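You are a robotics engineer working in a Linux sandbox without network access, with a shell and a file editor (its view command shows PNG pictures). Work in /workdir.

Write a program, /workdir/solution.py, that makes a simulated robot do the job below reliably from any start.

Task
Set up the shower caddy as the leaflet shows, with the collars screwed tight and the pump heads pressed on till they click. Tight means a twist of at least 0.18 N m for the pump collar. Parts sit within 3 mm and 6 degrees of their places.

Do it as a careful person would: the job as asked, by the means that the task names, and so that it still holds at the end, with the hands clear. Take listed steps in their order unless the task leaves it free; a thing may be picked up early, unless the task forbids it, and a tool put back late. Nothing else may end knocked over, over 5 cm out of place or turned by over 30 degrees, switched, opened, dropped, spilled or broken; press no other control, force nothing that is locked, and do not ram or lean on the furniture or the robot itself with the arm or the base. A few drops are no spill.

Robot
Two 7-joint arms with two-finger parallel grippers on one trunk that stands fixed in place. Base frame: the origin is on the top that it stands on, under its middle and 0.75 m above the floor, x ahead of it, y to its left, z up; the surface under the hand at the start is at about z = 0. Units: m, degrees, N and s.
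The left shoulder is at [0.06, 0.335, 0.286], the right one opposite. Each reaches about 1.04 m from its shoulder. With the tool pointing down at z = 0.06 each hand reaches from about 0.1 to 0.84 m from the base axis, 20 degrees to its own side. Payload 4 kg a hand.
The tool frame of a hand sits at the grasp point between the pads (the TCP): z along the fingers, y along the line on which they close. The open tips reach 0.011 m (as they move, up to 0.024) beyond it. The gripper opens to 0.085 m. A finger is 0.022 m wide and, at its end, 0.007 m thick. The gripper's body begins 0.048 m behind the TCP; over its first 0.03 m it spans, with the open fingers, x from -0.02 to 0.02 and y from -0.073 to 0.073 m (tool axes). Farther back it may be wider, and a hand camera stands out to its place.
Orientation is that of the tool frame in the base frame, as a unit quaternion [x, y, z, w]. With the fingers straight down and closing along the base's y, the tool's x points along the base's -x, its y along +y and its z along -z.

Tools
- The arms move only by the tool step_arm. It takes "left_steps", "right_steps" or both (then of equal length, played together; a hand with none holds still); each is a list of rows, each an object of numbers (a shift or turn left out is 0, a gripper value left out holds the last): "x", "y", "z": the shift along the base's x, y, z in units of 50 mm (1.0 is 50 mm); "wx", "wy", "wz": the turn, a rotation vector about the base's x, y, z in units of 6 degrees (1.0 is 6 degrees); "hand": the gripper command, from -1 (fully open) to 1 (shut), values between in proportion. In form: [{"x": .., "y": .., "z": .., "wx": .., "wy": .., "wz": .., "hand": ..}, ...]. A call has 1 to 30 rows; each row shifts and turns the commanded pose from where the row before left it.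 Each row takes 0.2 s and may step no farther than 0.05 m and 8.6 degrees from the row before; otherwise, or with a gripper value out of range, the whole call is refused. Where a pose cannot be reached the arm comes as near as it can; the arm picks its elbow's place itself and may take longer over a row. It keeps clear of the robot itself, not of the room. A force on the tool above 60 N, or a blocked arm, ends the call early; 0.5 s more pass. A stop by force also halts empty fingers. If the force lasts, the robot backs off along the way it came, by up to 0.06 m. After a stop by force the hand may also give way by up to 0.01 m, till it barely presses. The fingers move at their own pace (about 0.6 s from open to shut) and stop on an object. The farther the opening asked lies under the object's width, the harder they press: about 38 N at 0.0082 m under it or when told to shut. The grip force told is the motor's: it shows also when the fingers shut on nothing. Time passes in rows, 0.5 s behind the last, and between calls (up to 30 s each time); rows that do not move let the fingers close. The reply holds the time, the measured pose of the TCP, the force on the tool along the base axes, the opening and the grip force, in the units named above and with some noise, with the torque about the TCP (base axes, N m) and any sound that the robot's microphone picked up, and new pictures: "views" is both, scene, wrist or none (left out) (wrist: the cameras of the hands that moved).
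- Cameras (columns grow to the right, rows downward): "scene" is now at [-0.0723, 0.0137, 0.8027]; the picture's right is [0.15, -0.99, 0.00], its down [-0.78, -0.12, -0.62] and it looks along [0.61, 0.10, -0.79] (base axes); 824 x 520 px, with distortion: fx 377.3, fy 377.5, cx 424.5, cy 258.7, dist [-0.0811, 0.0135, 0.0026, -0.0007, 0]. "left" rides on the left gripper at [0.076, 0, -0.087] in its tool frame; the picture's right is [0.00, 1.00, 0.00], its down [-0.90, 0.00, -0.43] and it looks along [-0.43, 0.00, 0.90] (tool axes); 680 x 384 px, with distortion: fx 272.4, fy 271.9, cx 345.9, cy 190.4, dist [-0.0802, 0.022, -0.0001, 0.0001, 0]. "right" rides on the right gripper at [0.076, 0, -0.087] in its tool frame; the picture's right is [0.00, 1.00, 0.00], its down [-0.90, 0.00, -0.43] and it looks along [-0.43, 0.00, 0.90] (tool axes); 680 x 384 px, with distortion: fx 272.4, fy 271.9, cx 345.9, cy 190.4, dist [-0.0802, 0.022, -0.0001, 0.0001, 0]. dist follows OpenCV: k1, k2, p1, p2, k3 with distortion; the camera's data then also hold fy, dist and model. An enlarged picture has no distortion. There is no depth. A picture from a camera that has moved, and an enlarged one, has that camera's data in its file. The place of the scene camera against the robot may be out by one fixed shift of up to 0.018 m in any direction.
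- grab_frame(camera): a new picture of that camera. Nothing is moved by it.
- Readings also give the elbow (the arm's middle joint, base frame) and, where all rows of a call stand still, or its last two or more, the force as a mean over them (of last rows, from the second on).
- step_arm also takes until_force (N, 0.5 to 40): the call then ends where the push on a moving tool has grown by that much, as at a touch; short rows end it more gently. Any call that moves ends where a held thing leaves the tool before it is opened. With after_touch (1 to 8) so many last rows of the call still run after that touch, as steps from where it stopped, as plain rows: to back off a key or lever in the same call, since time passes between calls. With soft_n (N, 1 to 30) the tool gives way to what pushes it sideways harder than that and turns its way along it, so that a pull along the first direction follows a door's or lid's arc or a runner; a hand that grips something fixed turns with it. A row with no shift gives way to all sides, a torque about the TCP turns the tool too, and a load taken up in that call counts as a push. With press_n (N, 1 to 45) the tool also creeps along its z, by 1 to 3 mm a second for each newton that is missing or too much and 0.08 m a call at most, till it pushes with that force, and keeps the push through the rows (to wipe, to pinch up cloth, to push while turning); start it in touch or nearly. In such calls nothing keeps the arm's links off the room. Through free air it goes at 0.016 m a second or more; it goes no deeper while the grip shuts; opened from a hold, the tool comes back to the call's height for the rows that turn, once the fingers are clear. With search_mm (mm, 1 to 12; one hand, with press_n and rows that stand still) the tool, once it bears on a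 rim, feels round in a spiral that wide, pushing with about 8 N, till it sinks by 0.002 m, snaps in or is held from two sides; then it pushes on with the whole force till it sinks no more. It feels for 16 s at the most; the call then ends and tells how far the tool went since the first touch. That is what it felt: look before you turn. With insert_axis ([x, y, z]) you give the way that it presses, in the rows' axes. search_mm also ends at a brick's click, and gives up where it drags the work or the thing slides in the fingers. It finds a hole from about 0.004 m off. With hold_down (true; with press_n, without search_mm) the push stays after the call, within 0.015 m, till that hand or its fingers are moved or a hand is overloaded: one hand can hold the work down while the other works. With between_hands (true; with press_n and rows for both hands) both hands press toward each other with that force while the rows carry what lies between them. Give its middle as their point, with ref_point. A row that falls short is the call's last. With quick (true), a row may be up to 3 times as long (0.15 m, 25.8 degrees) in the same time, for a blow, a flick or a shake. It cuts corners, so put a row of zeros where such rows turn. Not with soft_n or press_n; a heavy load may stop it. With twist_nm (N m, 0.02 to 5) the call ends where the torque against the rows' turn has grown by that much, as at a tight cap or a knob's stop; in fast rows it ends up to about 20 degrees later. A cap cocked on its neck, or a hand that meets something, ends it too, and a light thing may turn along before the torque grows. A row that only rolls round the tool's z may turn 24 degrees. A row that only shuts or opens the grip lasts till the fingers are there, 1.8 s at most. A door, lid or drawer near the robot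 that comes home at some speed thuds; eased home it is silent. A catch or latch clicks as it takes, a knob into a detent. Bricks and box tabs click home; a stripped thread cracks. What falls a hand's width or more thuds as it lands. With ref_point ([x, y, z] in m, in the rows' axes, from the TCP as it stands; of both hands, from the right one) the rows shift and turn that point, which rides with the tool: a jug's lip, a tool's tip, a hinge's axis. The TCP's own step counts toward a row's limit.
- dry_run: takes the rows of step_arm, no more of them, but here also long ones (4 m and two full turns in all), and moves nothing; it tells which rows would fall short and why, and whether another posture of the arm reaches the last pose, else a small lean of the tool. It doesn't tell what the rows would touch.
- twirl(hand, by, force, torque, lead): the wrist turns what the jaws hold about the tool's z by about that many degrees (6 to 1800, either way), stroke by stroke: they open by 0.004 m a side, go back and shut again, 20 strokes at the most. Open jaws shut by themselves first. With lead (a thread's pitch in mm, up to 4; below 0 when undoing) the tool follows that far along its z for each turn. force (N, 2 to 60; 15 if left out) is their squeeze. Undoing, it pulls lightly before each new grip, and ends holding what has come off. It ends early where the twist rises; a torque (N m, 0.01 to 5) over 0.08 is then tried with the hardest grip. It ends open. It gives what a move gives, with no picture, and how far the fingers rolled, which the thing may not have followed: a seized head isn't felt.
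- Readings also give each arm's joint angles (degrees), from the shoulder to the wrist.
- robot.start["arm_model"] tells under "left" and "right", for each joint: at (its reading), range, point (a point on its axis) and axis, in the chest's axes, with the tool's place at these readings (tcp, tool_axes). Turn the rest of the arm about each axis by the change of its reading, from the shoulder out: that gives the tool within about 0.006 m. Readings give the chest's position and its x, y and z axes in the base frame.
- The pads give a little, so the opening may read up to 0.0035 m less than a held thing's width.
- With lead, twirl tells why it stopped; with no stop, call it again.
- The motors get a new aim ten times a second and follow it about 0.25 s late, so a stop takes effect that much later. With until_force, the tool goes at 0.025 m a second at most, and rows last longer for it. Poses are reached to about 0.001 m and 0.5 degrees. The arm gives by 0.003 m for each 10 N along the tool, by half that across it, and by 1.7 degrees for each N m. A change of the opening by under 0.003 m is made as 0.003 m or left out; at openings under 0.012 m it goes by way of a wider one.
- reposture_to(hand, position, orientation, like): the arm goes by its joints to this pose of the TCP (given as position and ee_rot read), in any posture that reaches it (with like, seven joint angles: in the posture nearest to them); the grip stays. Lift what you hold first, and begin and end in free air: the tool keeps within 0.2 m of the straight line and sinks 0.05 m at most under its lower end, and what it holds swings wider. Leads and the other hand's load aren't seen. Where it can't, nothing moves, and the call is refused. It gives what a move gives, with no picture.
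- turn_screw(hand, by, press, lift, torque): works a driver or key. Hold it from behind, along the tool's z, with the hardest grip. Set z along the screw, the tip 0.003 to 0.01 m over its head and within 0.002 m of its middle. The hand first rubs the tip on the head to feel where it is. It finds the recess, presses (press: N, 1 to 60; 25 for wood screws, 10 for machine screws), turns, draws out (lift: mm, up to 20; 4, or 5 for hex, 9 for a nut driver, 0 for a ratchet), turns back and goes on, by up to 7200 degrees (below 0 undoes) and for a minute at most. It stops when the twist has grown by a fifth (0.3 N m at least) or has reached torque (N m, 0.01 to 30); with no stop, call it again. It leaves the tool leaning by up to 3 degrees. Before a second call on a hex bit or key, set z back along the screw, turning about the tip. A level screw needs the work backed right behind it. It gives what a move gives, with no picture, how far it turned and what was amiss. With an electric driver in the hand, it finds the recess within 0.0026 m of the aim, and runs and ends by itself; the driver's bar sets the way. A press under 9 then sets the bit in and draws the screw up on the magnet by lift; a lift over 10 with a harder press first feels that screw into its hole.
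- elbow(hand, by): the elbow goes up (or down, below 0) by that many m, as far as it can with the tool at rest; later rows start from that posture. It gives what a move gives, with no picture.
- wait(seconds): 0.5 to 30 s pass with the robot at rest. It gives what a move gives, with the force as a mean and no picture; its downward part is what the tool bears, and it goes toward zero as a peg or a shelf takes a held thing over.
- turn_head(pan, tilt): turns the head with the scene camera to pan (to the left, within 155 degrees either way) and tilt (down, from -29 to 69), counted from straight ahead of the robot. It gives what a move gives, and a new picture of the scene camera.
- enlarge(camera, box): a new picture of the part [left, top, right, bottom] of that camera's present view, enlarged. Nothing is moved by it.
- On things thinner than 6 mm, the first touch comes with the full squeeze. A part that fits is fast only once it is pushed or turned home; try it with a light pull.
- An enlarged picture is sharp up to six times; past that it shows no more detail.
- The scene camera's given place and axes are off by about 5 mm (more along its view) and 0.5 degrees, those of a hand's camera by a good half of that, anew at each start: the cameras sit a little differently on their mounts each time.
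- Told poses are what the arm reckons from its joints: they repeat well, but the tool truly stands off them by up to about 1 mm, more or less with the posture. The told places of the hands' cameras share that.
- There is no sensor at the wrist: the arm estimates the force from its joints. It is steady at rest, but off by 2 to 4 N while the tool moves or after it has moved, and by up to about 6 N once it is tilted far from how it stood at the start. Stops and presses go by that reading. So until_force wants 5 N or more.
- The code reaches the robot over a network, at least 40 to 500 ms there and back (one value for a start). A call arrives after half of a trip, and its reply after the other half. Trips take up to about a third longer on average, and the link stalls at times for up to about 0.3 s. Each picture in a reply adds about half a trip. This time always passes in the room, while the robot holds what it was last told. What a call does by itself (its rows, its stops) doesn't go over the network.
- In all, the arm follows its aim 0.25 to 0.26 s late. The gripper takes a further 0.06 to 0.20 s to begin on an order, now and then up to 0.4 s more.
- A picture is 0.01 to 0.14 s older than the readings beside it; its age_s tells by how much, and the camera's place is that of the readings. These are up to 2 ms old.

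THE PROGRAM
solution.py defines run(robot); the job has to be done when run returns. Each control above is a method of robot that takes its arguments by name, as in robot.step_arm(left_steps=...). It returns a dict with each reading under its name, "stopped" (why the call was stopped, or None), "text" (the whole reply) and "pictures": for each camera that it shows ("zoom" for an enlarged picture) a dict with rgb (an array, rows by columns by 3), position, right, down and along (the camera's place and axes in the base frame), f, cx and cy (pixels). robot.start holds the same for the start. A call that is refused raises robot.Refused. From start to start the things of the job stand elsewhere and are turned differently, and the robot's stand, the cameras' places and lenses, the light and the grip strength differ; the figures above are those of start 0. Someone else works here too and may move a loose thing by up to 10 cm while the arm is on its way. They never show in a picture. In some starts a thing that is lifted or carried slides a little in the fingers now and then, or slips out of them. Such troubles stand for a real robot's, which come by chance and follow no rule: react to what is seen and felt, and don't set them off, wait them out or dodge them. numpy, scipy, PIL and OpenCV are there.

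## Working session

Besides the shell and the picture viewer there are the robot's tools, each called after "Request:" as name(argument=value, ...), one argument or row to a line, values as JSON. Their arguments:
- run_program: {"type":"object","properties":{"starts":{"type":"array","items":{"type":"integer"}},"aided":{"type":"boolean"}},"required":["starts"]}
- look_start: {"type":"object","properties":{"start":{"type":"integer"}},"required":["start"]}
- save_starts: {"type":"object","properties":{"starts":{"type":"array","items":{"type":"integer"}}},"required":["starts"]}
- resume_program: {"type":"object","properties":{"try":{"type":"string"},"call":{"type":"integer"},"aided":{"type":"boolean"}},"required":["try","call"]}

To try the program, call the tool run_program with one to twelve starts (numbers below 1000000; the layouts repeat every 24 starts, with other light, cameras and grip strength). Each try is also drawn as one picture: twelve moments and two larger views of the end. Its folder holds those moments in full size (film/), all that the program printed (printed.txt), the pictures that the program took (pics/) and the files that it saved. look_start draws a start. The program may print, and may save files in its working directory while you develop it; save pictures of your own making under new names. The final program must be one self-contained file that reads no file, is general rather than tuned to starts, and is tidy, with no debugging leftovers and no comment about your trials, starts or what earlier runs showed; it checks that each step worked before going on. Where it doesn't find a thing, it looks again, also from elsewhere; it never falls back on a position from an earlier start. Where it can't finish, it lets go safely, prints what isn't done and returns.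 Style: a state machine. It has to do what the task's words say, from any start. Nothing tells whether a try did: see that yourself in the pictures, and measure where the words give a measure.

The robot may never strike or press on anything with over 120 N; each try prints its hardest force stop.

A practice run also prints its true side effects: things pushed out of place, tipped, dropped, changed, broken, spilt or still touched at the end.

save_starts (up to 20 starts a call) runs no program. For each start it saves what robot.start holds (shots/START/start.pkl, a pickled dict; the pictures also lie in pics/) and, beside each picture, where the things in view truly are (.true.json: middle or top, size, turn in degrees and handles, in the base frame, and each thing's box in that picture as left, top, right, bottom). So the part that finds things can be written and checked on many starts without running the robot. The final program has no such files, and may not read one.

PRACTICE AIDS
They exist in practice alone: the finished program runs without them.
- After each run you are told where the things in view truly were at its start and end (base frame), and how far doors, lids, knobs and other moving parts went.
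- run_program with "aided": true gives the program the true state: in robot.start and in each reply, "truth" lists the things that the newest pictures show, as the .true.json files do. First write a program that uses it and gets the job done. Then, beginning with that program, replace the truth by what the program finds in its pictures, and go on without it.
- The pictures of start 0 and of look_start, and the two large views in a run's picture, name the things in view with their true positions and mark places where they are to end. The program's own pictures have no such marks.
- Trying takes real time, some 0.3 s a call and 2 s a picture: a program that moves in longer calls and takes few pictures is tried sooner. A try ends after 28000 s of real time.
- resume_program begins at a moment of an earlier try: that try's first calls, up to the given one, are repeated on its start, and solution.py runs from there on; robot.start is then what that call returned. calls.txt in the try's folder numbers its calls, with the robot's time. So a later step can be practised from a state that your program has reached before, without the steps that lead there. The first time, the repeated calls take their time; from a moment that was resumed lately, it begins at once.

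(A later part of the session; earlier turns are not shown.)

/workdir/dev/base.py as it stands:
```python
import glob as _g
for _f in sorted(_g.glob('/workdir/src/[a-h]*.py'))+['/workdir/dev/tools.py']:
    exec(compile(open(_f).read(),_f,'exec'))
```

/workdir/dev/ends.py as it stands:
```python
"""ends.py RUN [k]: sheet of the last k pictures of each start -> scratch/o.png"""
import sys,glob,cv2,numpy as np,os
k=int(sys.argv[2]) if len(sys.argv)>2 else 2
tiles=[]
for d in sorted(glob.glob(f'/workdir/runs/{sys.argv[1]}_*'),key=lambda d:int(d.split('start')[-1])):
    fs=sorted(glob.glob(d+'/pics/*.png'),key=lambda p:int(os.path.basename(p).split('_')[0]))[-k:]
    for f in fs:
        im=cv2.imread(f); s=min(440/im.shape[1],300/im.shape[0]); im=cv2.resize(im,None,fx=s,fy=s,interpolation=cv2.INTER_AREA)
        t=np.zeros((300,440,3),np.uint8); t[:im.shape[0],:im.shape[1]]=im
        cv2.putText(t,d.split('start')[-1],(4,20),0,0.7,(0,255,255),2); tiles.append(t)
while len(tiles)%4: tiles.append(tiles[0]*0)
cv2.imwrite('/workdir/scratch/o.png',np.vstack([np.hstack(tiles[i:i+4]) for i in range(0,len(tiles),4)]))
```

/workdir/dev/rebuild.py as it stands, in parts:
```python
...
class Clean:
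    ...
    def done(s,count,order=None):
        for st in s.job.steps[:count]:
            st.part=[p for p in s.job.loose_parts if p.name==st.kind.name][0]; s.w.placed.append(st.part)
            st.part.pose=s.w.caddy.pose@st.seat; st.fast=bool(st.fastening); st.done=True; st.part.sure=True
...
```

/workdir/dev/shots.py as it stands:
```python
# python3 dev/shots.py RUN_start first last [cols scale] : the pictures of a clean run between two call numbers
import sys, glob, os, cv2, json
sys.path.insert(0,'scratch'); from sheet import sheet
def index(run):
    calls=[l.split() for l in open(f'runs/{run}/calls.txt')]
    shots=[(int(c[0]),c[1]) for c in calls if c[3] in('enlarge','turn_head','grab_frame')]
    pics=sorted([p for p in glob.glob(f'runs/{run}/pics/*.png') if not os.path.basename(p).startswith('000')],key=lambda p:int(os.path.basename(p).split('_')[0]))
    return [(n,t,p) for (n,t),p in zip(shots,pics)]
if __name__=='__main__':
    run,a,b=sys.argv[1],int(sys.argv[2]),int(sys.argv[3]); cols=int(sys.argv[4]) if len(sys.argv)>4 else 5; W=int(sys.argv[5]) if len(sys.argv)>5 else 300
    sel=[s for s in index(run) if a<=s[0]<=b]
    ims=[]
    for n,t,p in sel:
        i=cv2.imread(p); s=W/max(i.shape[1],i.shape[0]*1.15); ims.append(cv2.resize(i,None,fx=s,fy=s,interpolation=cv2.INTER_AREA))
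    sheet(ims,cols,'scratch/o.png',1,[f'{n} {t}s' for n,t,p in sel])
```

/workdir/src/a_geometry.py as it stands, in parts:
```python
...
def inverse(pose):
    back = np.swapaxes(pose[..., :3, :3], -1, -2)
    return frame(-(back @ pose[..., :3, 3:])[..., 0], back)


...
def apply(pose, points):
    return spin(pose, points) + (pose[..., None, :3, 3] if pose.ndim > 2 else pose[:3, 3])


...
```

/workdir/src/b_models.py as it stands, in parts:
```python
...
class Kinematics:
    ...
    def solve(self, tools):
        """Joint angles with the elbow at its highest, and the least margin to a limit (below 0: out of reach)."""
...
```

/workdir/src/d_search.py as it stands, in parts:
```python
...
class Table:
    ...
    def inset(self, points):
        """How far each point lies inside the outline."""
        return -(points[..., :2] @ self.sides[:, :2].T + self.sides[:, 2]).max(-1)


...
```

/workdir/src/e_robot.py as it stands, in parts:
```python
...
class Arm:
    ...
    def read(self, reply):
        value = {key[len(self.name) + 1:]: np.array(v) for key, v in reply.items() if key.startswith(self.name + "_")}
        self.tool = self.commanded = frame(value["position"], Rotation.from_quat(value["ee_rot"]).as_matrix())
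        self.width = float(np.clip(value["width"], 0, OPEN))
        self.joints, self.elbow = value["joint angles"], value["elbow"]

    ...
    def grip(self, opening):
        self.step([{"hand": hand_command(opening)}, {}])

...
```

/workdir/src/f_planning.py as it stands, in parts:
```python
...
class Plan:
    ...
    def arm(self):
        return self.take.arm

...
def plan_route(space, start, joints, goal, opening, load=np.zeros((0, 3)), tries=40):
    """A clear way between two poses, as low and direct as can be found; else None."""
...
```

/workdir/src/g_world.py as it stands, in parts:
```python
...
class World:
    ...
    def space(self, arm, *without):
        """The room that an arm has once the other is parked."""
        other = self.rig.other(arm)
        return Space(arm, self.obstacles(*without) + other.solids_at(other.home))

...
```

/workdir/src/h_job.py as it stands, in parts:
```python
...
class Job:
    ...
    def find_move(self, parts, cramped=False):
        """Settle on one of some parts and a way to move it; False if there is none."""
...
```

View /workdir/scratch/o.png

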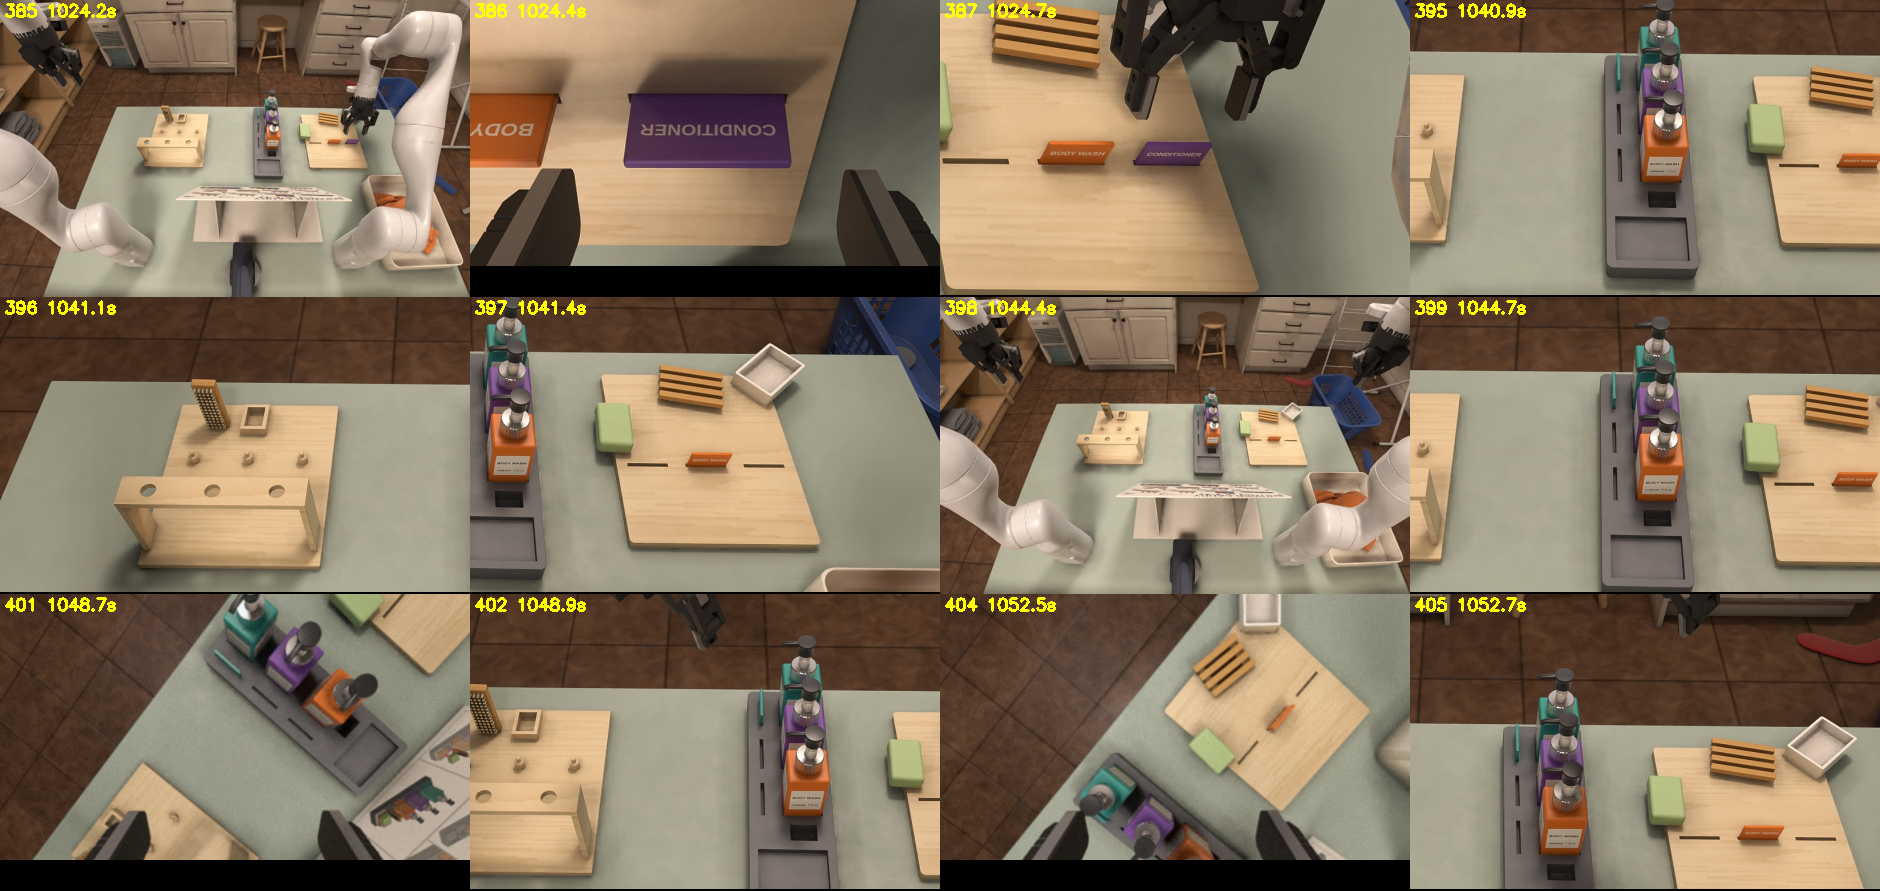

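```bash
cd /workdir && cat > dev/t21.py <<'EOF'
exec(open('/workdir/dev/rebuild.py').read().split("if __name__")[0])
c=Clean('058_start170'); job,w=c.job,c.w
c.done(13); job.step=job.steps[13]; part=[p for p in job.loose_parts if p.name=='purple plate'][0]
print(job.find_move([part])); m=job.move; arm=m.arm
r=plan_route(w.space(arm,part),m.take.above,arm.kinematics.solve(m.take.above)[0],m.leave.above,m.take.grip.width,apply(inverse(m.grasp),part.shape.cloud),200)
for leg in r.legs:
    pts=np.array([apply(t@inverse(m.grasp),part.shape.middle) for t in leg]); print(arm.name,len(leg),'rows; least inset',w.table.inset(pts).min().round(3),'row 8..11',pts[7:11].round(3).tolist())
EOF
python3 dev/t21.py & python3 dev/shots.py 058_start172 70 150 7 270; wait
```

```text
True
right 6 rows; least inset 0.208 row 8..11 []
right 13 rows; least inset 0.147 row 8..11 [[0.52, -0.201, 0.225], [0.525, -0.167, 0.225], [0.53, -0.132, 0.226], [0.536, -0.098, 0.226]]
right 6 rows; least inset 0.147 row 8..11 []
```

View /workdir/scratch/o.png

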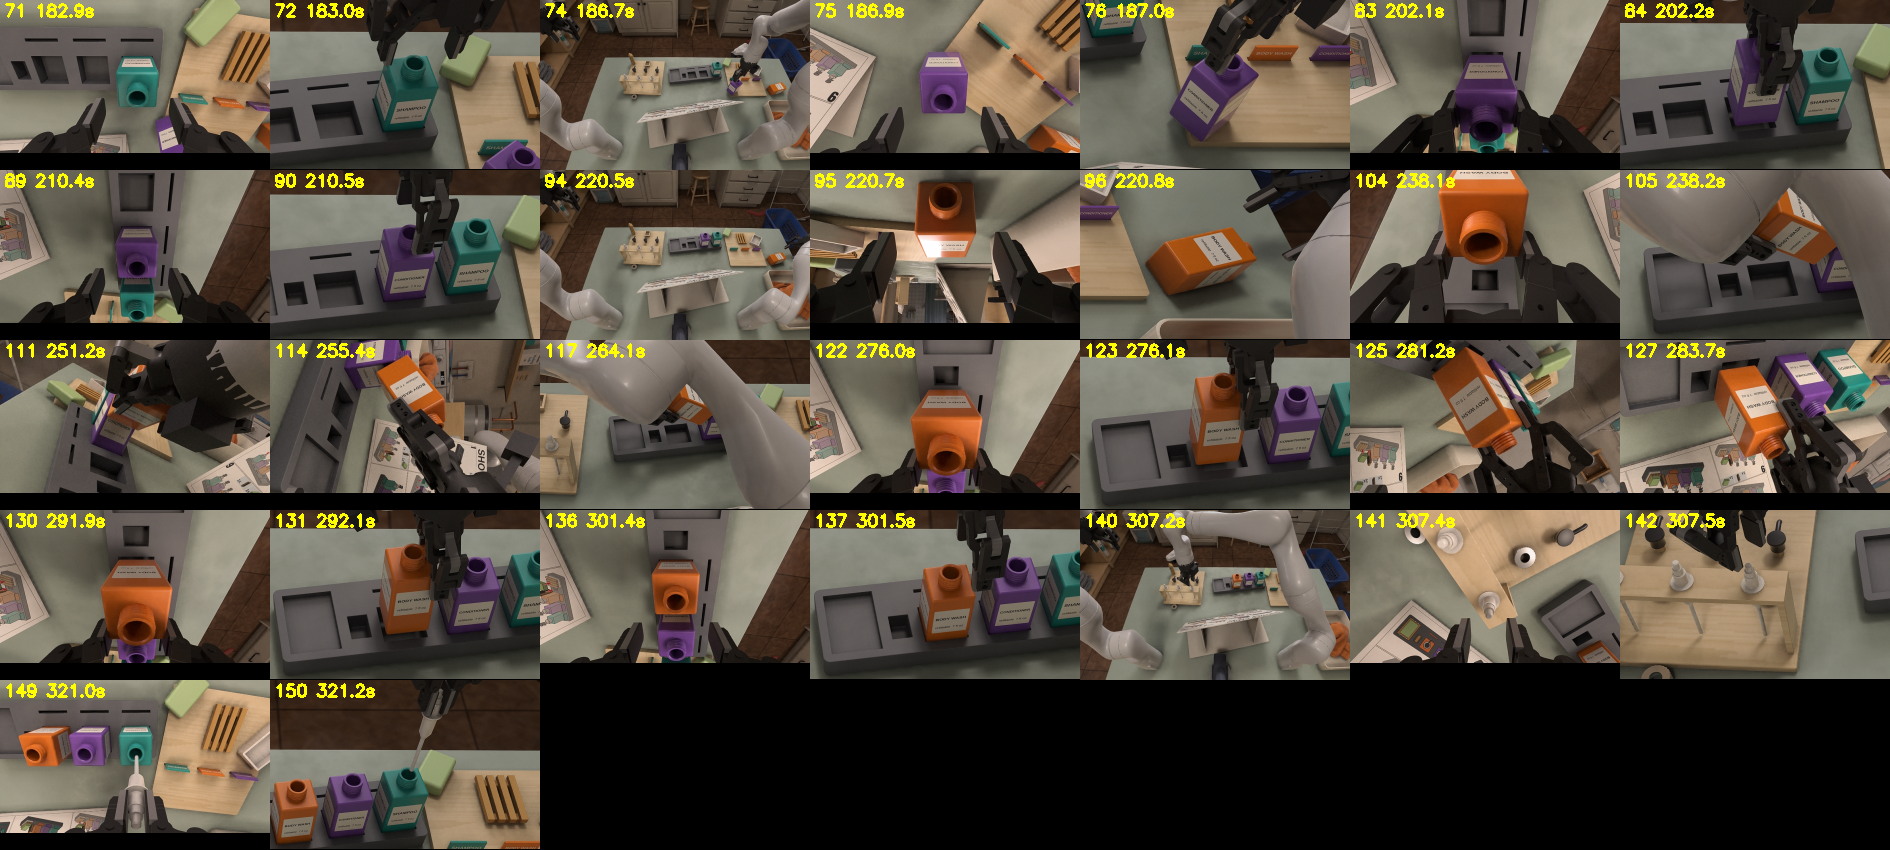

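Request:
run_program(
  starts=[174,175,176,177,178,179,180],
)

```text
start 174: the program ran to its end; ended at 1277 s after 555 calls; force stops 0; side effects: none; picture: runs/059_start174/film.png
truly, at the start (base frame, m): shower caddy middle [0.49, -0.066, 0.015], turned 131.0 degrees; refill bottle middle [0.68, -0.335, 0.068], turned 135.0 degrees; pump tube middle [0.267, 0.06, 0.084], turned 130.0 degrees; name plate middle [0.68, -0.229, 0.021], turned 135.0 degrees; refill bottle middle [0.627, -0.281, 0.068], turned 135.0 degrees; pump tube middle [0.219, 0.118, 0.084], turned 130.0 degrees; name plate middle [0.786, -0.335, 0.021], turned 135.0 degrees; refill bottle middle [0.733, -0.388, 0.068], turned 135.0 degrees; pump tube middle [0.17, 0.175, 0.084], turned 130.0 degrees; name plate middle [0.733, -0.282, 0.021], turned 135.0 degrees; drip dish middle [0.85, -0.272, 0.023], turned 135.0 degrees; soap grid middle [0.793, -0.215, 0.02], turned 135.0 degrees; olive soap middle [0.739, -0.105, 0.021], turned -138.0 degrees; hand brush middle [0.368, 0.243, 0.054], turned 130.0 degrees; pump collar middle [0.341, 0.087, 0.019], turned 16.0 degrees; pump head middle [0.371, 0.147, 0.032], turned 130.0 degrees
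truly, at the end (base frame, m): shower caddy middle [0.489, -0.067, 0.015], turned 131.0 degrees; refill bottle middle [0.562, -0.173, 0.064], turned -139.0 degrees; pump tube middle [0.513, -0.118, 0.086], turned 101.0 degrees; name plate middle [0.6, -0.14, 0.035], turned -49.0 degrees; refill bottle middle [0.512, -0.117, 0.064], turned 42.0 degrees; pump tube middle [0.562, -0.173, 0.086], turned 74.0 degrees; name plate middle [0.551, -0.084, 0.035], turned -49.0 degrees; refill bottle middle [0.463, -0.061, 0.064], turned 131.0 degrees; pump tube middle [0.463, -0.061, 0.086], turned 39.0 degrees; name plate middle [0.502, -0.028, 0.035], turned -49.0 degrees; drip dish middle [0.405, 0.029, 0.033], turned -49.0 degrees; soap grid middle [0.405, 0.03, 0.045], turned 131.0 degrees; olive soap middle [0.404, 0.03, 0.063], turned -49.0 degrees; hand brush middle [0.43, -0.021, 0.052], turned 131.0 degrees; pump collar middle [0.562, -0.173, 0.115], turned -45.0 degrees; pump head middle [0.57, -0.166, 0.155], turned 131.0 degrees
orange bottle: the right arm was stopped: stopped in row 4 (right hand): the held thing left the tool; the commanded pose is now the measured one
the caddy is set up

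start 175: the program ran to its end; ended at 1080 s after 492 calls; force stops 0; side effects: none; picture: runs/059_start175/film.png
truly, at the start (base frame, m): shower caddy middle [0.483, -0.065, 0.015], turned -38.0 degrees; refill bottle middle [0.405, -0.37, 0.068], turned 90.0 degrees; pump tube middle [0.4, 0.199, 0.084], turned 88.0 degrees; name plate middle [0.48, -0.295, 0.021], turned 90.0 degrees; refill bottle middle [0.405, -0.295, 0.068], turned 90.0 degrees; pump tube middle [0.403, 0.274, 0.084], turned 88.0 degrees; name plate middle [0.48, -0.445, 0.021], turned 90.0 degrees; refill bottle middle [0.367, -0.467, 0.068], turned 18.0 degrees; pump tube middle [0.406, 0.349, 0.084], turned 88.0 degrees; name plate middle [0.48, -0.37, 0.021], turned 90.0 degrees; drip dish middle [0.556, -0.491, 0.022], turned 76.0 degrees; soap grid middle [0.57, -0.365, 0.02], turned 90.0 degrees; olive soap middle [0.547, -0.277, 0.023], turned -144.0 degrees; hand brush middle [0.611, 0.332, 0.054], turned -141.0 degrees; pump collar middle [0.611, 0.22, 0.019], turned -32.0 degrees; pump head middle [0.536, 0.194, 0.032], turned 88.0 degrees
truly, at the end (base frame, m): shower caddy middle [0.483, -0.063, 0.015], turned -39.0 degrees; refill bottle middle [0.393, 0.028, 0.064], turned -129.0 degrees; pump tube middle [0.393, 0.028, 0.086], turned 82.0 degrees; name plate middle [0.361, -0.011, 0.035], turned 142.0 degrees; refill bottle middle [0.451, -0.019, 0.064], turned 52.0 degrees; pump tube middle [0.452, -0.019, 0.086], turned 76.0 degrees; name plate middle [0.419, -0.058, 0.035], turned -38.0 degrees; refill bottle middle [0.51, -0.065, 0.064], turned -38.0 degrees; pump tube middle [0.51, -0.066, 0.086], turned 53.0 degrees; name plate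 middle [0.478, -0.105, 0.035], turned -39.0 degrees; drip dish middle [0.584, -0.143, 0.033], turned 141.0 degrees; soap grid middle [0.584, -0.143, 0.045], turned 141.0 degrees; olive soap middle [0.584, -0.144, 0.063], turned -39.0 degrees; hand brush middle [0.55, -0.098, 0.052], turned 141.0 degrees; pump collar middle [0.393, 0.028, 0.115], turned -13.0 degrees; pump head middle [0.386, 0.02, 0.155], turned -38.0 degrees
the caddy is set up

start 176: the program ran to its end; ended at 1416 s after 629 calls; force stops 0; side effects: none; picture: runs/059_start176/film.png
truly, at the start (base frame, m): shower caddy middle [0.528, -0.038, 0.015], turned 89.0 degrees; refill bottle middle [0.376, -0.401, 0.068], turned -37.0 degrees; pump tube middle [0.405, 0.195, 0.084], turned 90.0 degrees; name plate middle [0.48, -0.295, 0.021], turned 90.0 degrees; refill bottle middle [0.44, -0.172, 0.025], turned -97.0 degrees; pump tube middle [0.405, 0.27, 0.084], turned 90.0 degrees; name plate middle [0.48, -0.445, 0.021], turned 90.0 degrees; refill bottle middle [0.407, -0.509, 0.063], turned 137.0 degrees; pump tube middle [0.405, 0.345, 0.084], turned 90.0 degrees; name plate middle [0.48, -0.37, 0.021], turned 90.0 degrees; drip dish middle [0.542, -0.457, 0.023], turned -160.0 degrees; soap grid middle [0.57, -0.365, 0.02], turned 90.0 degrees; olive soap middle [0.543, -0.266, 0.023], turned -169.0 degrees; hand brush middle [0.338, 0.363, 0.044], turned -22.0 degrees; pump collar middle [0.627, 0.214, 0.019], turned -47.0 degrees; pump head middle [0.54, 0.195, 0.032], turned 90.0 degrees
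truly, at the end (base frame, m): shower caddy middle [0.528, -0.038, 0.015], turned 89.0 degrees; refill bottle middle [0.511, -0.166, 0.064], turned 0.0 degrees; pump tube middle [0.511, -0.165, 0.086], turned 51.0 degrees; name plate middle [0.562, -0.166, 0.035], turned 89.0 degrees; refill bottle middle [0.512, -0.09, 0.064], turned 90.0 degrees; pump tube middle [0.512, -0.091, 0.086], turned 66.0 degrees; name plate middle [0.563, -0.092, 0.035], turned 89.0 degrees; refill bottle middle [0.514, -0.016, 0.064], turned -91.0 degrees; pump tube middle [0.514, -0.016, 0.086], turned 73.0 degrees; name plate middle [0.565, -0.016, 0.035], turned 89.0 degrees; drip dish middle [0.531, 0.091, 0.033], turned -91.0 degrees; soap grid middle [0.531, 0.091, 0.045], turned 89.0 degrees; olive soap middle [0.53, 0.092, 0.063], turned -91.0 degrees; hand brush middle [0.515, 0.036, 0.052], turned 89.0 degrees; pump collar middle [0.511, -0.166, 0.115], turned -83.0 degrees; pump head middle [0.524, -0.016, 0.155], turned 89.0 degrees
tube: the left arm was stopped: stopped in row 8 (left hand): the held thing left the tool; the commanded pose is now the measured one
the caddy is set up

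start 177: the program ran to its end; ended at 3112 s after 1500 calls; force stops 0; side effects: none; picture: runs/059_start177/film.png
truly, at the start (base frame, m): shower caddy middle [0.481, -0.153, 0.015], turned 59.0 degrees; refill bottle middle [0.607, -0.424, 0.068], turned -137.0 degrees; pump tube middle [0.422, 0.114, 0.084], turned 83.0 degrees; name plate middle [0.481, -0.395, 0.021], turned 88.0 degrees; refill bottle middle [0.406, -0.392, 0.068], turned 88.0 degrees; pump tube middle [0.422, 0.189, 0.084], turned 96.0 degrees; name plate middle [0.476, -0.545, 0.021], turned 88.0 degrees; refill bottle middle [0.395, -0.573, 0.068], turned 119.0 degrees; pump tube middle [0.422, 0.264, 0.084], turned 101.0 degrees; name plate middle [0.479, -0.47, 0.021], turned 88.0 degrees; drip dish middle [0.543, -0.592, 0.022], turned 176.0 degrees; soap grid middle [0.626, -0.517, 0.02], turned 172.0 degrees; olive soap middle [0.525, -0.386, 0.023], turned 176.0 degrees; hand brush middle [0.473, 0.167, 0.021], turned 5.0 degrees; pump collar middle [0.616, 0.29, 0.019], turned -33.0 degrees; pump head middle [0.558, 0.112, 0.032], turned 81.0 degrees
truly, at the end (base frame, m): shower caddy middle [0.481, -0.153, 0.015], turned 59.0 degrees; refill bottle middle [0.402, -0.255, 0.064], turned -120.0 degrees; pump tube middle [0.401, -0.255, 0.086], turned 62.0 degrees; name plate middle [0.445, -0.281, 0.035], turned 59.0 degrees; refill bottle middle [0.441, -0.191, 0.064], turned 150.0 degrees; pump tube middle [0.441, -0.191, 0.086], turned 52.0 degrees; name plate middle [0.484, -0.218, 0.035], turned 59.0 degrees; refill bottle middle [0.479, -0.127, 0.064], turned -121.0 degrees; pump tube middle [0.479, -0.127, 0.086], turned 67.0 degrees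; name plate middle [0.523, -0.153, 0.035], turned 59.0 degrees; drip dish middle [0.547, -0.044, 0.033], turned -121.0 degrees; soap grid middle [0.548, -0.044, 0.045], turned -121.0 degrees; olive soap middle [0.547, -0.044, 0.063], turned -121.0 degrees; hand brush middle [0.605, 0.008, 0.011], turned -45.0 degrees; pump collar middle [0.402, -0.255, 0.115], turned -98.0 degrees; pump head middle [0.41, -0.261, 0.155], turned 59.0 degrees
collar: there is no way to it from where the arms stood
collar: it had to be slid along
grid: it is not where it was
grid: the right arm was stopped: stopped in row 3 (right hand): the held thing left the tool; the commanded pose is now the measured one
grid: the right arm was stopped: stopped in row 6 (right hand): the held thing left the tool; the commanded pose is now the measured one
soap: it is off the middle
brush: the left arm was stopped: stopped in row 7 (left hand): the held thing left the tool; the commanded pose is now the measured one
brush: it is not to be found
brush: it is not to be found
brush: it is not to be found
brush: it is not to be found
brush: it is not to be found
brush: it is not to be found
brush: it is not to be found
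brush: it is not to be found
brush: it is not to be found
brush: it is not to be found
brush: it is not to be found
brush: it is not to be found
not done: brush

start 178: the program ran to its end; ended at 1329 s after 528 calls; force stops 0; side effects: none; picture: runs/059_start178/film.png
truly, at the start (base frame, m): shower caddy middle [0.507, -0.035, 0.015], turned -169.0 degrees; refill bottle middle [0.701, -0.303, 0.068], turned 132.0 degrees; pump tube middle [0.29, 0.071, 0.084], turned 135.0 degrees; name plate middle [0.707, -0.197, 0.021], turned 132.0 degrees; refill bottle middle [0.651, -0.247, 0.068], turned 132.0 degrees; pump tube middle [0.237, 0.124, 0.084], turned 135.0 degrees; name plate middle [0.807, -0.309, 0.021], turned 132.0 degrees; refill bottle middle [0.751, -0.359, 0.068], turned 132.0 degrees; pump tube middle [0.184, 0.177, 0.084], turned 135.0 degrees; name plate middle [0.757, -0.253, 0.021], turned 132.0 degrees; drip dish middle [0.874, -0.279, 0.023], turned -82.0 degrees; soap grid middle [0.821, -0.19, 0.02], turned 132.0 degrees; olive soap middle [0.771, -0.134, 0.023], turned 132.0 degrees; hand brush middle [0.301, 0.331, 0.054], turned -72.0 degrees; pump collar middle [0.44, 0.215, 0.019], turned -110.0 degrees; pump head middle [0.386, 0.166, 0.032], turned 135.0 degrees
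truly, at the end (base frame, m): shower caddy middle [0.507, -0.035, 0.015], turned -169.0 degrees; refill bottle middle [0.635, -0.025, 0.064], turned -168.0 degrees; pump tube middle [0.635, -0.025, 0.086], turned 103.0 degrees; name plate middle [0.625, 0.025, 0.035], turned 11.0 degrees; refill bottle middle [0.562, -0.039, 0.064], turned 102.0 degrees; pump tube middle [0.562, -0.039, 0.086], turned 86.0 degrees; name plate middle [0.552, 0.01, 0.035], turned 11.0 degrees; refill bottle middle [0.488, -0.054, 0.064], turned 102.0 degrees; pump tube middle [0.488, -0.054, 0.086], turned 55.0 degrees; name plate middle [0.478, -0.004, 0.035], turned 11.0 degrees; drip dish middle [0.381, -0.06, 0.033], turned 11.0 degrees; soap grid middle [0.38, -0.06, 0.045], turned -169.0 degrees; olive soap middle [0.381, -0.059, 0.063], turned -169.0 degrees; hand brush middle [0.438, -0.064, 0.052], turned -169.0 degrees; pump collar middle [0.635, -0.025, 0.115], turned -145.0 degrees; pump head middle [0.633, -0.015, 0.155], turned -168.0 degrees
collar: there is no way to it
collar: there is no way to carry it
the caddy is set up

start 179: the program ran to its end; ended at 1198 s after 523 calls; force stops 0; side effects: none; picture: runs/059_start179/film.png
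truly, at the start (base frame, m): shower caddy middle [0.512, -0.026, 0.015], turned 137.0 degrees; refill bottle middle [0.373, -0.367, 0.068], turned 60.0 degrees; pump tube middle [0.405, 0.195, 0.084], turned 90.0 degrees; name plate middle [0.48, -0.295, 0.021], turned 90.0 degrees; refill bottle middle [0.384, -0.278, 0.068], turned -102.0 degrees; pump tube middle [0.405, 0.27, 0.084], turned 90.0 degrees; name plate middle [0.48, -0.445, 0.021], turned 90.0 degrees; refill bottle middle [0.339, -0.443, 0.061], turned -85.0 degrees; pump tube middle [0.405, 0.345, 0.084], turned 90.0 degrees; name plate middle [0.48, -0.37, 0.021], turned 90.0 degrees; drip dish middle [0.565, -0.471, 0.023], turned -31.0 degrees; soap grid middle [0.57, -0.365, 0.02], turned 90.0 degrees; olive soap middle [0.609, -0.267, 0.023], turned -20.0 degrees; hand brush middle [0.486, 0.35, 0.054], turned 112.0 degrees; pump collar middle [0.461, 0.183, 0.019], turned 71.0 degrees; pump head middle [0.54, 0.195, 0.032], turned 90.0 degrees
truly, at the end (base frame, m): shower caddy middle [0.509, -0.028, 0.015], turned 136.0 degrees; refill bottle middle [0.59, -0.129, 0.064], turned 136.0 degrees; pump tube middle [0.59, -0.129, 0.086], turned 44.0 degrees; name plate middle [0.626, -0.092, 0.035], turned 135.0 degrees; refill bottle middle [0.537, -0.076, 0.064], turned -134.0 degrees; pump tube middle [0.537, -0.076, 0.086], turned 75.0 degrees; name plate middle [0.572, -0.039, 0.035], turned 136.0 degrees; refill bottle middle [0.483, -0.023, 0.064], turned 46.0 degrees; pump tube middle [0.483, -0.023, 0.086], turned 47.0 degrees; name plate middle [0.518, 0.013, 0.035], turned 136.0 degrees; drip dish middle [0.418, 0.061, 0.033], turned -44.0 degrees; soap grid middle [0.419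, 0.061, 0.045], turned 136.0 degrees; olive soap middle [0.418, 0.062, 0.063], turned -44.0 degrees; hand brush middle [0.446, 0.011, 0.052], turned -45.0 degrees; pump collar middle [0.537, -0.076, 0.115], turned -62.0 degrees; pump head middle [0.598, -0.121, 0.155], turned 137.0 degrees
teal plate: it does not sit in its place
teal plate: the fingers missed it
the caddy is set up

start 180: the program ran to its end; ended at 1285 s after 526 calls; force stops 0; side effects: none; picture: runs/059_start180/film.png
truly, at the start (base frame, m): shower caddy middle [0.484, -0.081, 0.015], turned 164.0 degrees; refill bottle middle [0.292, -0.386, 0.025], turned 30.0 degrees; pump tube middle [0.407, 0.189, 0.084], turned 90.0 degrees; name plate middle [0.482, -0.292, 0.021], turned 93.0 degrees; refill bottle middle [0.393, -0.185, 0.025], turned -75.0 degrees; pump tube middle [0.407, 0.264, 0.084], turned 90.0 degrees; name plate middle [0.491, -0.442, 0.021], turned 93.0 degrees; refill bottle middle [0.493, -0.538, 0.025], turned -43.0 degrees; pump tube middle [0.407, 0.339, 0.084], turned 90.0 degrees; name plate middle [0.487, -0.367, 0.021], turned 93.0 degrees; drip dish middle [0.559, -0.466, 0.023], turned -16.0 degrees; soap grid middle [0.576, -0.356, 0.02], turned 93.0 degrees; olive soap middle [0.545, -0.258, 0.023], turned 116.0 degrees; hand brush middle [0.601, 0.298, 0.054], turned 32.0 degrees; pump collar middle [0.472, 0.188, 0.019], turned 90.0 degrees; pump head middle [0.542, 0.188, 0.032], turned 90.0 degrees
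truly, at the end (base frame, m): shower caddy middle [0.483, -0.082, 0.015], turned 164.0 degrees; refill bottle middle [0.603, -0.131, 0.064], turned -106.0 degrees; pump tube middle [0.603, -0.131, 0.086], turned 44.0 degrees; name plate middle [0.616, -0.082, 0.035], turned -16.0 degrees; refill bottle middle [0.53, -0.111, 0.064], turned -15.0 degrees; pump tube middle [0.53, -0.111, 0.086], turned 58.0 degrees; name plate middle [0.544, -0.062, 0.035], turned 164.0 degrees; refill bottle middle [0.458, -0.09, 0.064], turned -105.0 degrees; pump tube middle [0.458, -0.09, 0.086], turned 42.0 degrees; name plate middle [0.472, -0.041, 0.035], turned 164.0 degrees; drip dish middle [0.361, -0.047, 0.033], turned -16.0 degrees; soap grid middle [0.361, -0.046, 0.045], turned 164.0 degrees; olive soap middle [0.36, -0.047, 0.063], turned 164.0 degrees; hand brush middle [0.409, -0.077, 0.052], turned 166.0 degrees; pump collar middle [0.458, -0.09, 0.115], turned 125.0 degrees; pump head middle [0.606, -0.121, 0.155], turned 163.0 degrees
the caddy is set up
```

```bash
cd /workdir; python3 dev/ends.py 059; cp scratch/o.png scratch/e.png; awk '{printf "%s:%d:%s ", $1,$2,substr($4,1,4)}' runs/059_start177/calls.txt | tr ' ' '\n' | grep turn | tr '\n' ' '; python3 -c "
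import sys; sys.path.insert(0,'dev'); from shots import index
i=index('059_start177'); print(len(i), i[-1])"; sed -n '/^class Search/,/^class Table/p' src/d_search.py; sed -n '/^def likely_places/,$p' src/d_search.py; sed -n '/def unseen/,/def sight(/p' src/g_world.py; grep -n "def brush_shape" -A16 src/b_models.py; (python3 dev/rebuild.py 059_start177 > scratch/a.txt 2>&1 &)
```

```text
5:21:turn 256:543:turn 279:579:turn 299:608:turn 319:641:turn 338:671:turn 358:706:turn 378:739:turn 397:778:turn 429:947:turn 459:1144:turn 480:1186:turn 508:1316:turn 535:1359:turn 563:1405:turn 611:1494:turn 631:1526:turn 651:1556:turn 673:1591:turn 693:1624:turn 700:1632:turn 708:1645:turn 721:1662:turn 729:1675:turn 742:1693:turn 750:1706:turn 770:1736:turn 791:1771:turn 815:1808:turn 829:1833:turn 868:1909:turn 903:1966:turn 941:2031:turn 978:2106:turn 1020:2185:turn 1057:2254:turn 1097:2323:turn 1133:2394:turn 1171:2461:turn 1211:2534:turn 1257:2623:turn 1297:2702:turn 1338:2785:turn 1379:2869:turn 1422:2953:turn 1462:3035:turn 727 (1499, '3108.0', 'runs/059_start177/pics/1546_zoom.png')
class Search:
    """Hill climbing over many guesses of one thing's pose near a place."""
    ROUNDS = ((50, 10, 0.16, 0), (24, 16, 0.1, 0), (14, 24, 0.07, 0), (10, 32, 0.04, 1), (6, 40, 0.025, 1),
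              (3, 50, 0.012, 1))  # guesses kept, tries for each, step size, level of sharpness

    def __init__(self, thing, views, around, middle, spread):
        self.thing, self.shape, self.around = thing, thing.shape, around
        self.middle, self.spread = middle, spread
        self.views = best_views(views, around, middle, self.shape.radius)
        patches = (Patch(view, self.shape, around, middle, 1.15 * self.shape.radius + 1.5 * spread)
                   for view in self.views)
        self.patches = [patch for patch in patches if patch.share > 0.1]
        self.skin, self.edges = thinned(self.shape.skin, 150), thinned(self.shape.edges, 260)
        self.hull = self.shape.hull[ConvexHull(self.shape.hull).vertices]

    def tally(self, poses, level):
        return sum((patch.tally(poses, self.skin, self.edges, level) for patch in self.patches),
                   np.zeros((4, len(poses))))

    def scores(self, poses, level, heed=1.0):
        colour, _, edge, _ = self.tally(poses, level)
        score = (heed * self.shape.trust * colour + 1.5 * edge) / max(len(self.patches), 1) ** 0.5
        if self.thing.rests is None:
            score += 0.12 * poses[:, 2, 2] - self.around.awkwardness(apply(poses, self.hull)) / 0.02
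        return score

    def guesses(self, count):
        if self.thing.rests is None:
            rests = ON_ANY_FACE[np.maximum(RANDOM.integers(-4, 6, count), 0)]
            tilts = RANDOM.normal(size=(count, 3)) * RANDOM.choice([0, 0, 0.2, 0.2, 0.5], (count, 1))
            rests = rotation_of(tilts) @ rests
        else:
            rests = self.thing.rests[RANDOM.integers(len(self.thing.rests), size=count)]
        poses = frame(rotation=turn(Z, RANDOM.uniform(0, 360, count)) @ rests)
        middles = self.middle + RANDOM.normal(size=(count, 3)) * self.spread / 2
        poses[:, :3, 3] = middles - spin(poses, self.shape.middle)
        floor = 0
        if self.thing.rests is None:
            floor = self.around.heights(middles) * RANDOM.choice([0, 1, 1], count)
            aloft = self.middle[2] - self.shape.radius > 0.012 or len(self.around.solids.near(self.middle[None], 0.02))
            lowest = apply(poses, self.hull)[..., 2].min(1)
            floor = np.where(aloft & (RANDOM.random(count) < 0.3), np.maximum(lowest, 0), floor)
            poses[:, 2, 3] += floor - lowest
        else:
            poses[:, 2, 3] -= apply(poses, self.hull)[..., 2].min(1) - self.hull[:, 2].min()
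        return poses

    def varied(self, poses, tries, size):
        steps = RANDOM.normal(size=(len(poses), tries, 6)) * size * RANDOM.uniform(0.3, 1.3, (len(poses), tries, 1))
        steps[:, 0] = 0
        steps[..., :3] *= 0.7 * self.shape.radius
        if self.thing.rests is None:
            steps[:, ::2, 2:5] = 0
        else:
            steps[..., 2:5] = 0
        centre = frame(self.shape.middle)
        return nudged((poses @ centre)[:, None], steps) @ inverse(centre)

    def best(self, known=(), heed=1.0):
        """Climb from random and known poses; heed scales the weight of the colour."""
        poses = np.concatenate([self.guesses(1500), np.reshape(known, (-1, 4, 4))])
        scores = self.scores(poses, 0, heed)
        scores[1500:] = np.inf
        body = frame(self.shape.solids.poses[0, :3, 3])
        flips = body @ frame(rotation=turn(np.eye(3), np.full(3, 180))) @ inverse(body)
        for keep, tries, size, level in self.ROUNDS:
            poses = poses[np.argsort(-scores)[:keep]]
            if keep == 10:
                poses = np.concatenate([poses, poses[0] @ flips[0 if self.thing.rests is None else 2:]])
            tried = self.varied(poses, tries, size)
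            scores = self.scores(tried.reshape(-1, 4, 4), level, heed).reshape(-1, tries)
            poses, scores = tried[np.arange(len(tried)), scores.argmax(1)], scores.max(1)
        return self.judge(poses[scores.argmax()])

    def judge(self, pose):
        colour, area, edge, edges = self.tally(pose[None], 1)[:, 0]
        return Finding(pose, self.scores(pose[None], 1)[0], colour / (area + 0.05), edge / (edges + 0.05), area)

    def laid_flat(self, pose):
        """The pose set down on its nearest face, if it is close to that."""
        up = np.round(pose[2, :3])
        if angle_between(up, pose[2, :3]) > 9:
            return None
        body = frame(self.shape.middle)
        flat = nudged(pose @ body, np.r_[0, 0, 0, np.cross(pose[:3, :3] @ up, Z)]) @ inverse(body)
        hull = apply(flat, self.hull)
        drop = hull[:, 2].min() - self.around.heights(hull.mean(0)[None])[0]
        flat = shifted(flat, -drop * Z)
        return flat if abs(drop) < 5 * MM and self.around.awkwardness(apply(flat, self.hull)[None]) == 0 else None

    def fitted(self, pose, level):
        """Fit the edges at full resolution and judge the outcome; level keeps height and tilt."""
        size, solids = max(self.shape.radius / 0.06, 1), self.around.solids
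        doubt = (4 * size, 4 * size, 0.002, 0.001, 0.001, 6) if level else (4 * size, 4 * size, 3 * size, 6, 6, 8)
        reaches = size * np.array([4, 2.5, 1.5, 1.2])
        finding = self.judge(refine(self.shape, pose, self.views, solids, doubt, reaches, axes=np.eye(3)))
        finding.support, _ = edge_support(self.shape, finding.pose, self.views, solids, 0.6 * size)
        return finding

    def polished(self, pose):
        if self.thing.rests is not None:
            return self.fitted(pose, pose[2, 2] > 0.99)
        finding = self.fitted(pose, False)
        if upset_odds(self.shape, finding.pose, self.views, self.around.solids) > UPSET * finding.pose[2, 2]:
            finding = self.fitted(finding.pose @ self.shape.upset, False)
        flat = self.laid_flat(finding.pose)
        flat = flat is not None and self.fitted(flat, True)
        return flat if flat and flat.support > 0.8 * finding.support else finding


def richest_span(places, votes):
    """The stretch of a line in which the votes add up to the most: its two ends."""
    order = np.argsort(places)
    total = np.cumsum(votes[order])
    high = (total - np.minimum.accumulate(total)).argmax()
    return places[order[[total[:high + 1].argmin(), high]]]


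class Table:
def likely_places(thing, views, around, table, count, barred):
    """Places where the views agree on the thing's colour and no known thing explains it."""
    shape = thing.shape
    size = np.sqrt(shape.skin[:, 6].sum() / 4) * MM
    step = np.clip(size / 4, 0.006, 0.02)
    heights = [shape.middle[2]] if thing.rests is not None else np.arange(0.012, 0.03 + shape.radius, 0.018)
    grid = np.stack(np.meshgrid(np.arange(0.05, 1.1, step), np.arange(-0.85, 0.75, step), heights), -1).reshape(-1, 3)
    grid = grid[table.inset(grid) > (-0.04 if thing.rests is None else 0.03)]
    if thing.rests is None:
        tops = np.concatenate([around.heights(some + Z) for some in np.array_split(grid, len(grid) // 4000 + 1)])
        grid = np.vstack([grid, (grid + tops[:, None] * Z)[tops > 0.015]])
    evidence, inside = np.zeros((2, len(views), len(grid)), np.float32)
    for i, view in enumerate(views):
        pixels, depths = view.project(grid)
        inside[i] = shown = view.contains(pixels)
        if shown.any():
            width = int(np.clip(0.6 * size * view.focal[0] / np.median(depths[shown]), 2, 150))
            x, y = pixels[shown].astype(int).T
            near, wide = (cv2.blur(view.chance(shape.colours), (n * width, n * width))[y, x] for n in (1, 4))
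            evidence[i, shown] = np.maximum(near - 2 * shape.shady * np.maximum(wide - 0.15, 0), 0)
    keep = ((evidence - 0.25) * inside).max(0) > 0
    keep &= evidence.sum(0) > 0.12 * inside.sum(0)
    for some in np.array_split(np.flatnonzero(keep), keep.sum() // 1000 + 1):
        keep[some] = ~barred(grid[some])
    grid, evidence, inside = grid[keep], evidence[:, keep], inside[:, keep] > 0
    votes = np.zeros(len(grid))
    for view, seen, shown in zip(views, evidence, inside):
        for some in np.array_split(np.flatnonzero(shown), shown.sum() // 1000 + 1):
            some = some[np.isinf(around.alike.entries(view.eye, grid[some]).min(0, initial=np.inf))]
            some = some[~(around.solids + view.robot).hide(view.eye, grid[some])]
            votes[some] += seen[some] - 0.2
    places = []
    while len(places) < count and votes.max(initial=0) > 0.1:
        places.append(grid[votes.argmax()])
        votes[norm(grid - places[-1]) < np.clip(0.8 * shape.radius, 0.025, 0.09)] = 0
    return places


def find(thing, views, others, table, count, barred=nowhere, guesses=()):
    """The best finding of the thing near the guessed poses or anywhere else that is not barred, or None."""
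    around, middle = Surroundings(thing.shape, others), thing.shape.middle
    spread = max(0.25 * thing.shape.radius, 0.008)

    def allowed(finding):
        return not barred(apply(finding.pose, middle)[None])[0]

    searches = (Search(thing, views, around, place, spread)
                for place in likely_places(thing, views, around, table, count, barred))
    rough = sorted(((search.best(), search) for search in searches), key=lambda pair: -pair[0].score)
    rough = [(finding, search) for finding, search in rough if allowed(finding)]
    findings = [search.polished(finding.pose) for finding, search in rough[:3]
                if finding.score >= rough[0][0].score * 0.6]
    findings += [Search(thing, views, around, apply(pose, middle), spread).polished(pose) for pose in guesses]
    return max(filter(allowed, findings), key=lambda finding: finding.merit, default=None)
    def unseen(self, hints):
        """Points of the table that no picture shows, with how likely a lost part is to lie at each."""
        grid = np.array(list(itertools.product(spaced(0.05, 1.0, 0.02), spaced(-0.8, 0.8, 0.02), [0.02, 0.045])))
        solids = solids_of(self.others()) + self.rig.body
        grid = grid[(self.table.inset(grid) > 0) & (solids.distances(grid).min(0) > 0.005)]
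        worth = np.max([np.exp(-norm((grid - hint)[:, :2]) / 0.12) for hint in hints], 0)
        for view in self.views:
            pixels, depths = view.project(grid)
            shown = view.contains(pixels, 10) & (view.focal[0] / depths > 600)
            shown[shown] = ~(solids + view.robot).hide(view.eye, grid[shown])
            worth[shown] *= 0.1
        return grid, worth

    def explore(self, hints):
        """Look at the likeliest stretch of the table that has not been seen."""
        grid, worth = self.unseen(hints)
        near = norm(grid[:, None] - grid[np.argsort(-worth)[:150]]) < 0.11
        best = near[:, (worth @ near).argmax()]
        probes = grid[RANDOM.choice(np.flatnonzero(best), 40, p=worth[best] / worth[best].sum())]
        self.look(probes.mean(0), 0.18, 0.38, (3, 15, 28, 42), probes=probes)
        self.views = self.views[-MEMORY:] + [self.rig.glance(dome(probes.mean(0), 0.2))]

    def seek(self, part, seats):
        """Make sure of a missing or doubtful part: where it was, where it may have fallen, then where no one looked."""
        if part.pose is not None:
            self.examine(part)
            if part.sure:
                return True
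        part.pose, rejected, hiders = None, [], Solids()
        self.park_both()
        if part.last is None:
            hints, guesses, stills = [self.rack.middle, self.tray.middle], [], []
        else:
            hints, guesses, now = [part.last[:3, 3] * (1, 1, 0)], [part.last, *seats], self.rig.overview()
            stills = [unchanged(before, now) for before in (self.first_view, part.scene) if before]
        self.views += [self.rig.glance(dome(hint, 0.2)) for hint in hints]

        def barred(points):
            return np.any([close_to(points, rejected, 0.02), *(still(points, hiders) for still in stills)], 0)

        for attempt in range(10):
            if attempt == 2:  # it is not in the scene camera's plain view
                hiders = solids_of(self.others())
            self.note(part, find(part, self.views, self.others(), self.table, 6, barred, guesses))
            if part.pose is not None:
                rejected.append(part.middle)
                self.examine(part)
                if part.sure:
                    return True
            part.pose = None
            self.explore(hints)
        return False

    def sight(self, thing, views, doubt, starts=None, axes=None, reaches=(4, 2.5, 1.5, 1.2)):
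74:def brush_shape():
75-    shape = Shape("timber", 2).box((11, 32, 88), (0, 0, 44), 1.5, 1.5)
76-    bare = shape.skin[(shape.skin[:, 3] == 0) | (np.abs(shape.skin[:, 2] - 44 * MM) > 39 * MM)]
77-    shape.step = 4
78-    shape.box((21.5, 25.5, 75.5), (0, 0, 44)).skin = bare
79-    return shape
80-
81-
82-def rack_shape():
83-    """The board with the rack for the tubes, the pegs for the heads and a holder; origin under the middle tube."""
84-    shape = Shape("wood", 5).box((270, 230, 10), (95, 0, 5)).box((40, 220, 8), (0, 0, 112))
85-    for y in (-106, 106):
86-        shape.box((40, 8, 98), (0, y, 59))
87-    for y in (-75, 0, 75):
88-        shape.cylinder(16, 10, 22, (125, y, 0), drawn=False).cylinder(7, 22, 31, (125, y, 0), drawn=False)
89-    for side in (-1, 1):
90-        shape.box((45, 5, 14), (195.3, 15 * side, 17)).box((5, 25, 14), (195.3 + 20 * side, 0, 17), drawn=False)
```

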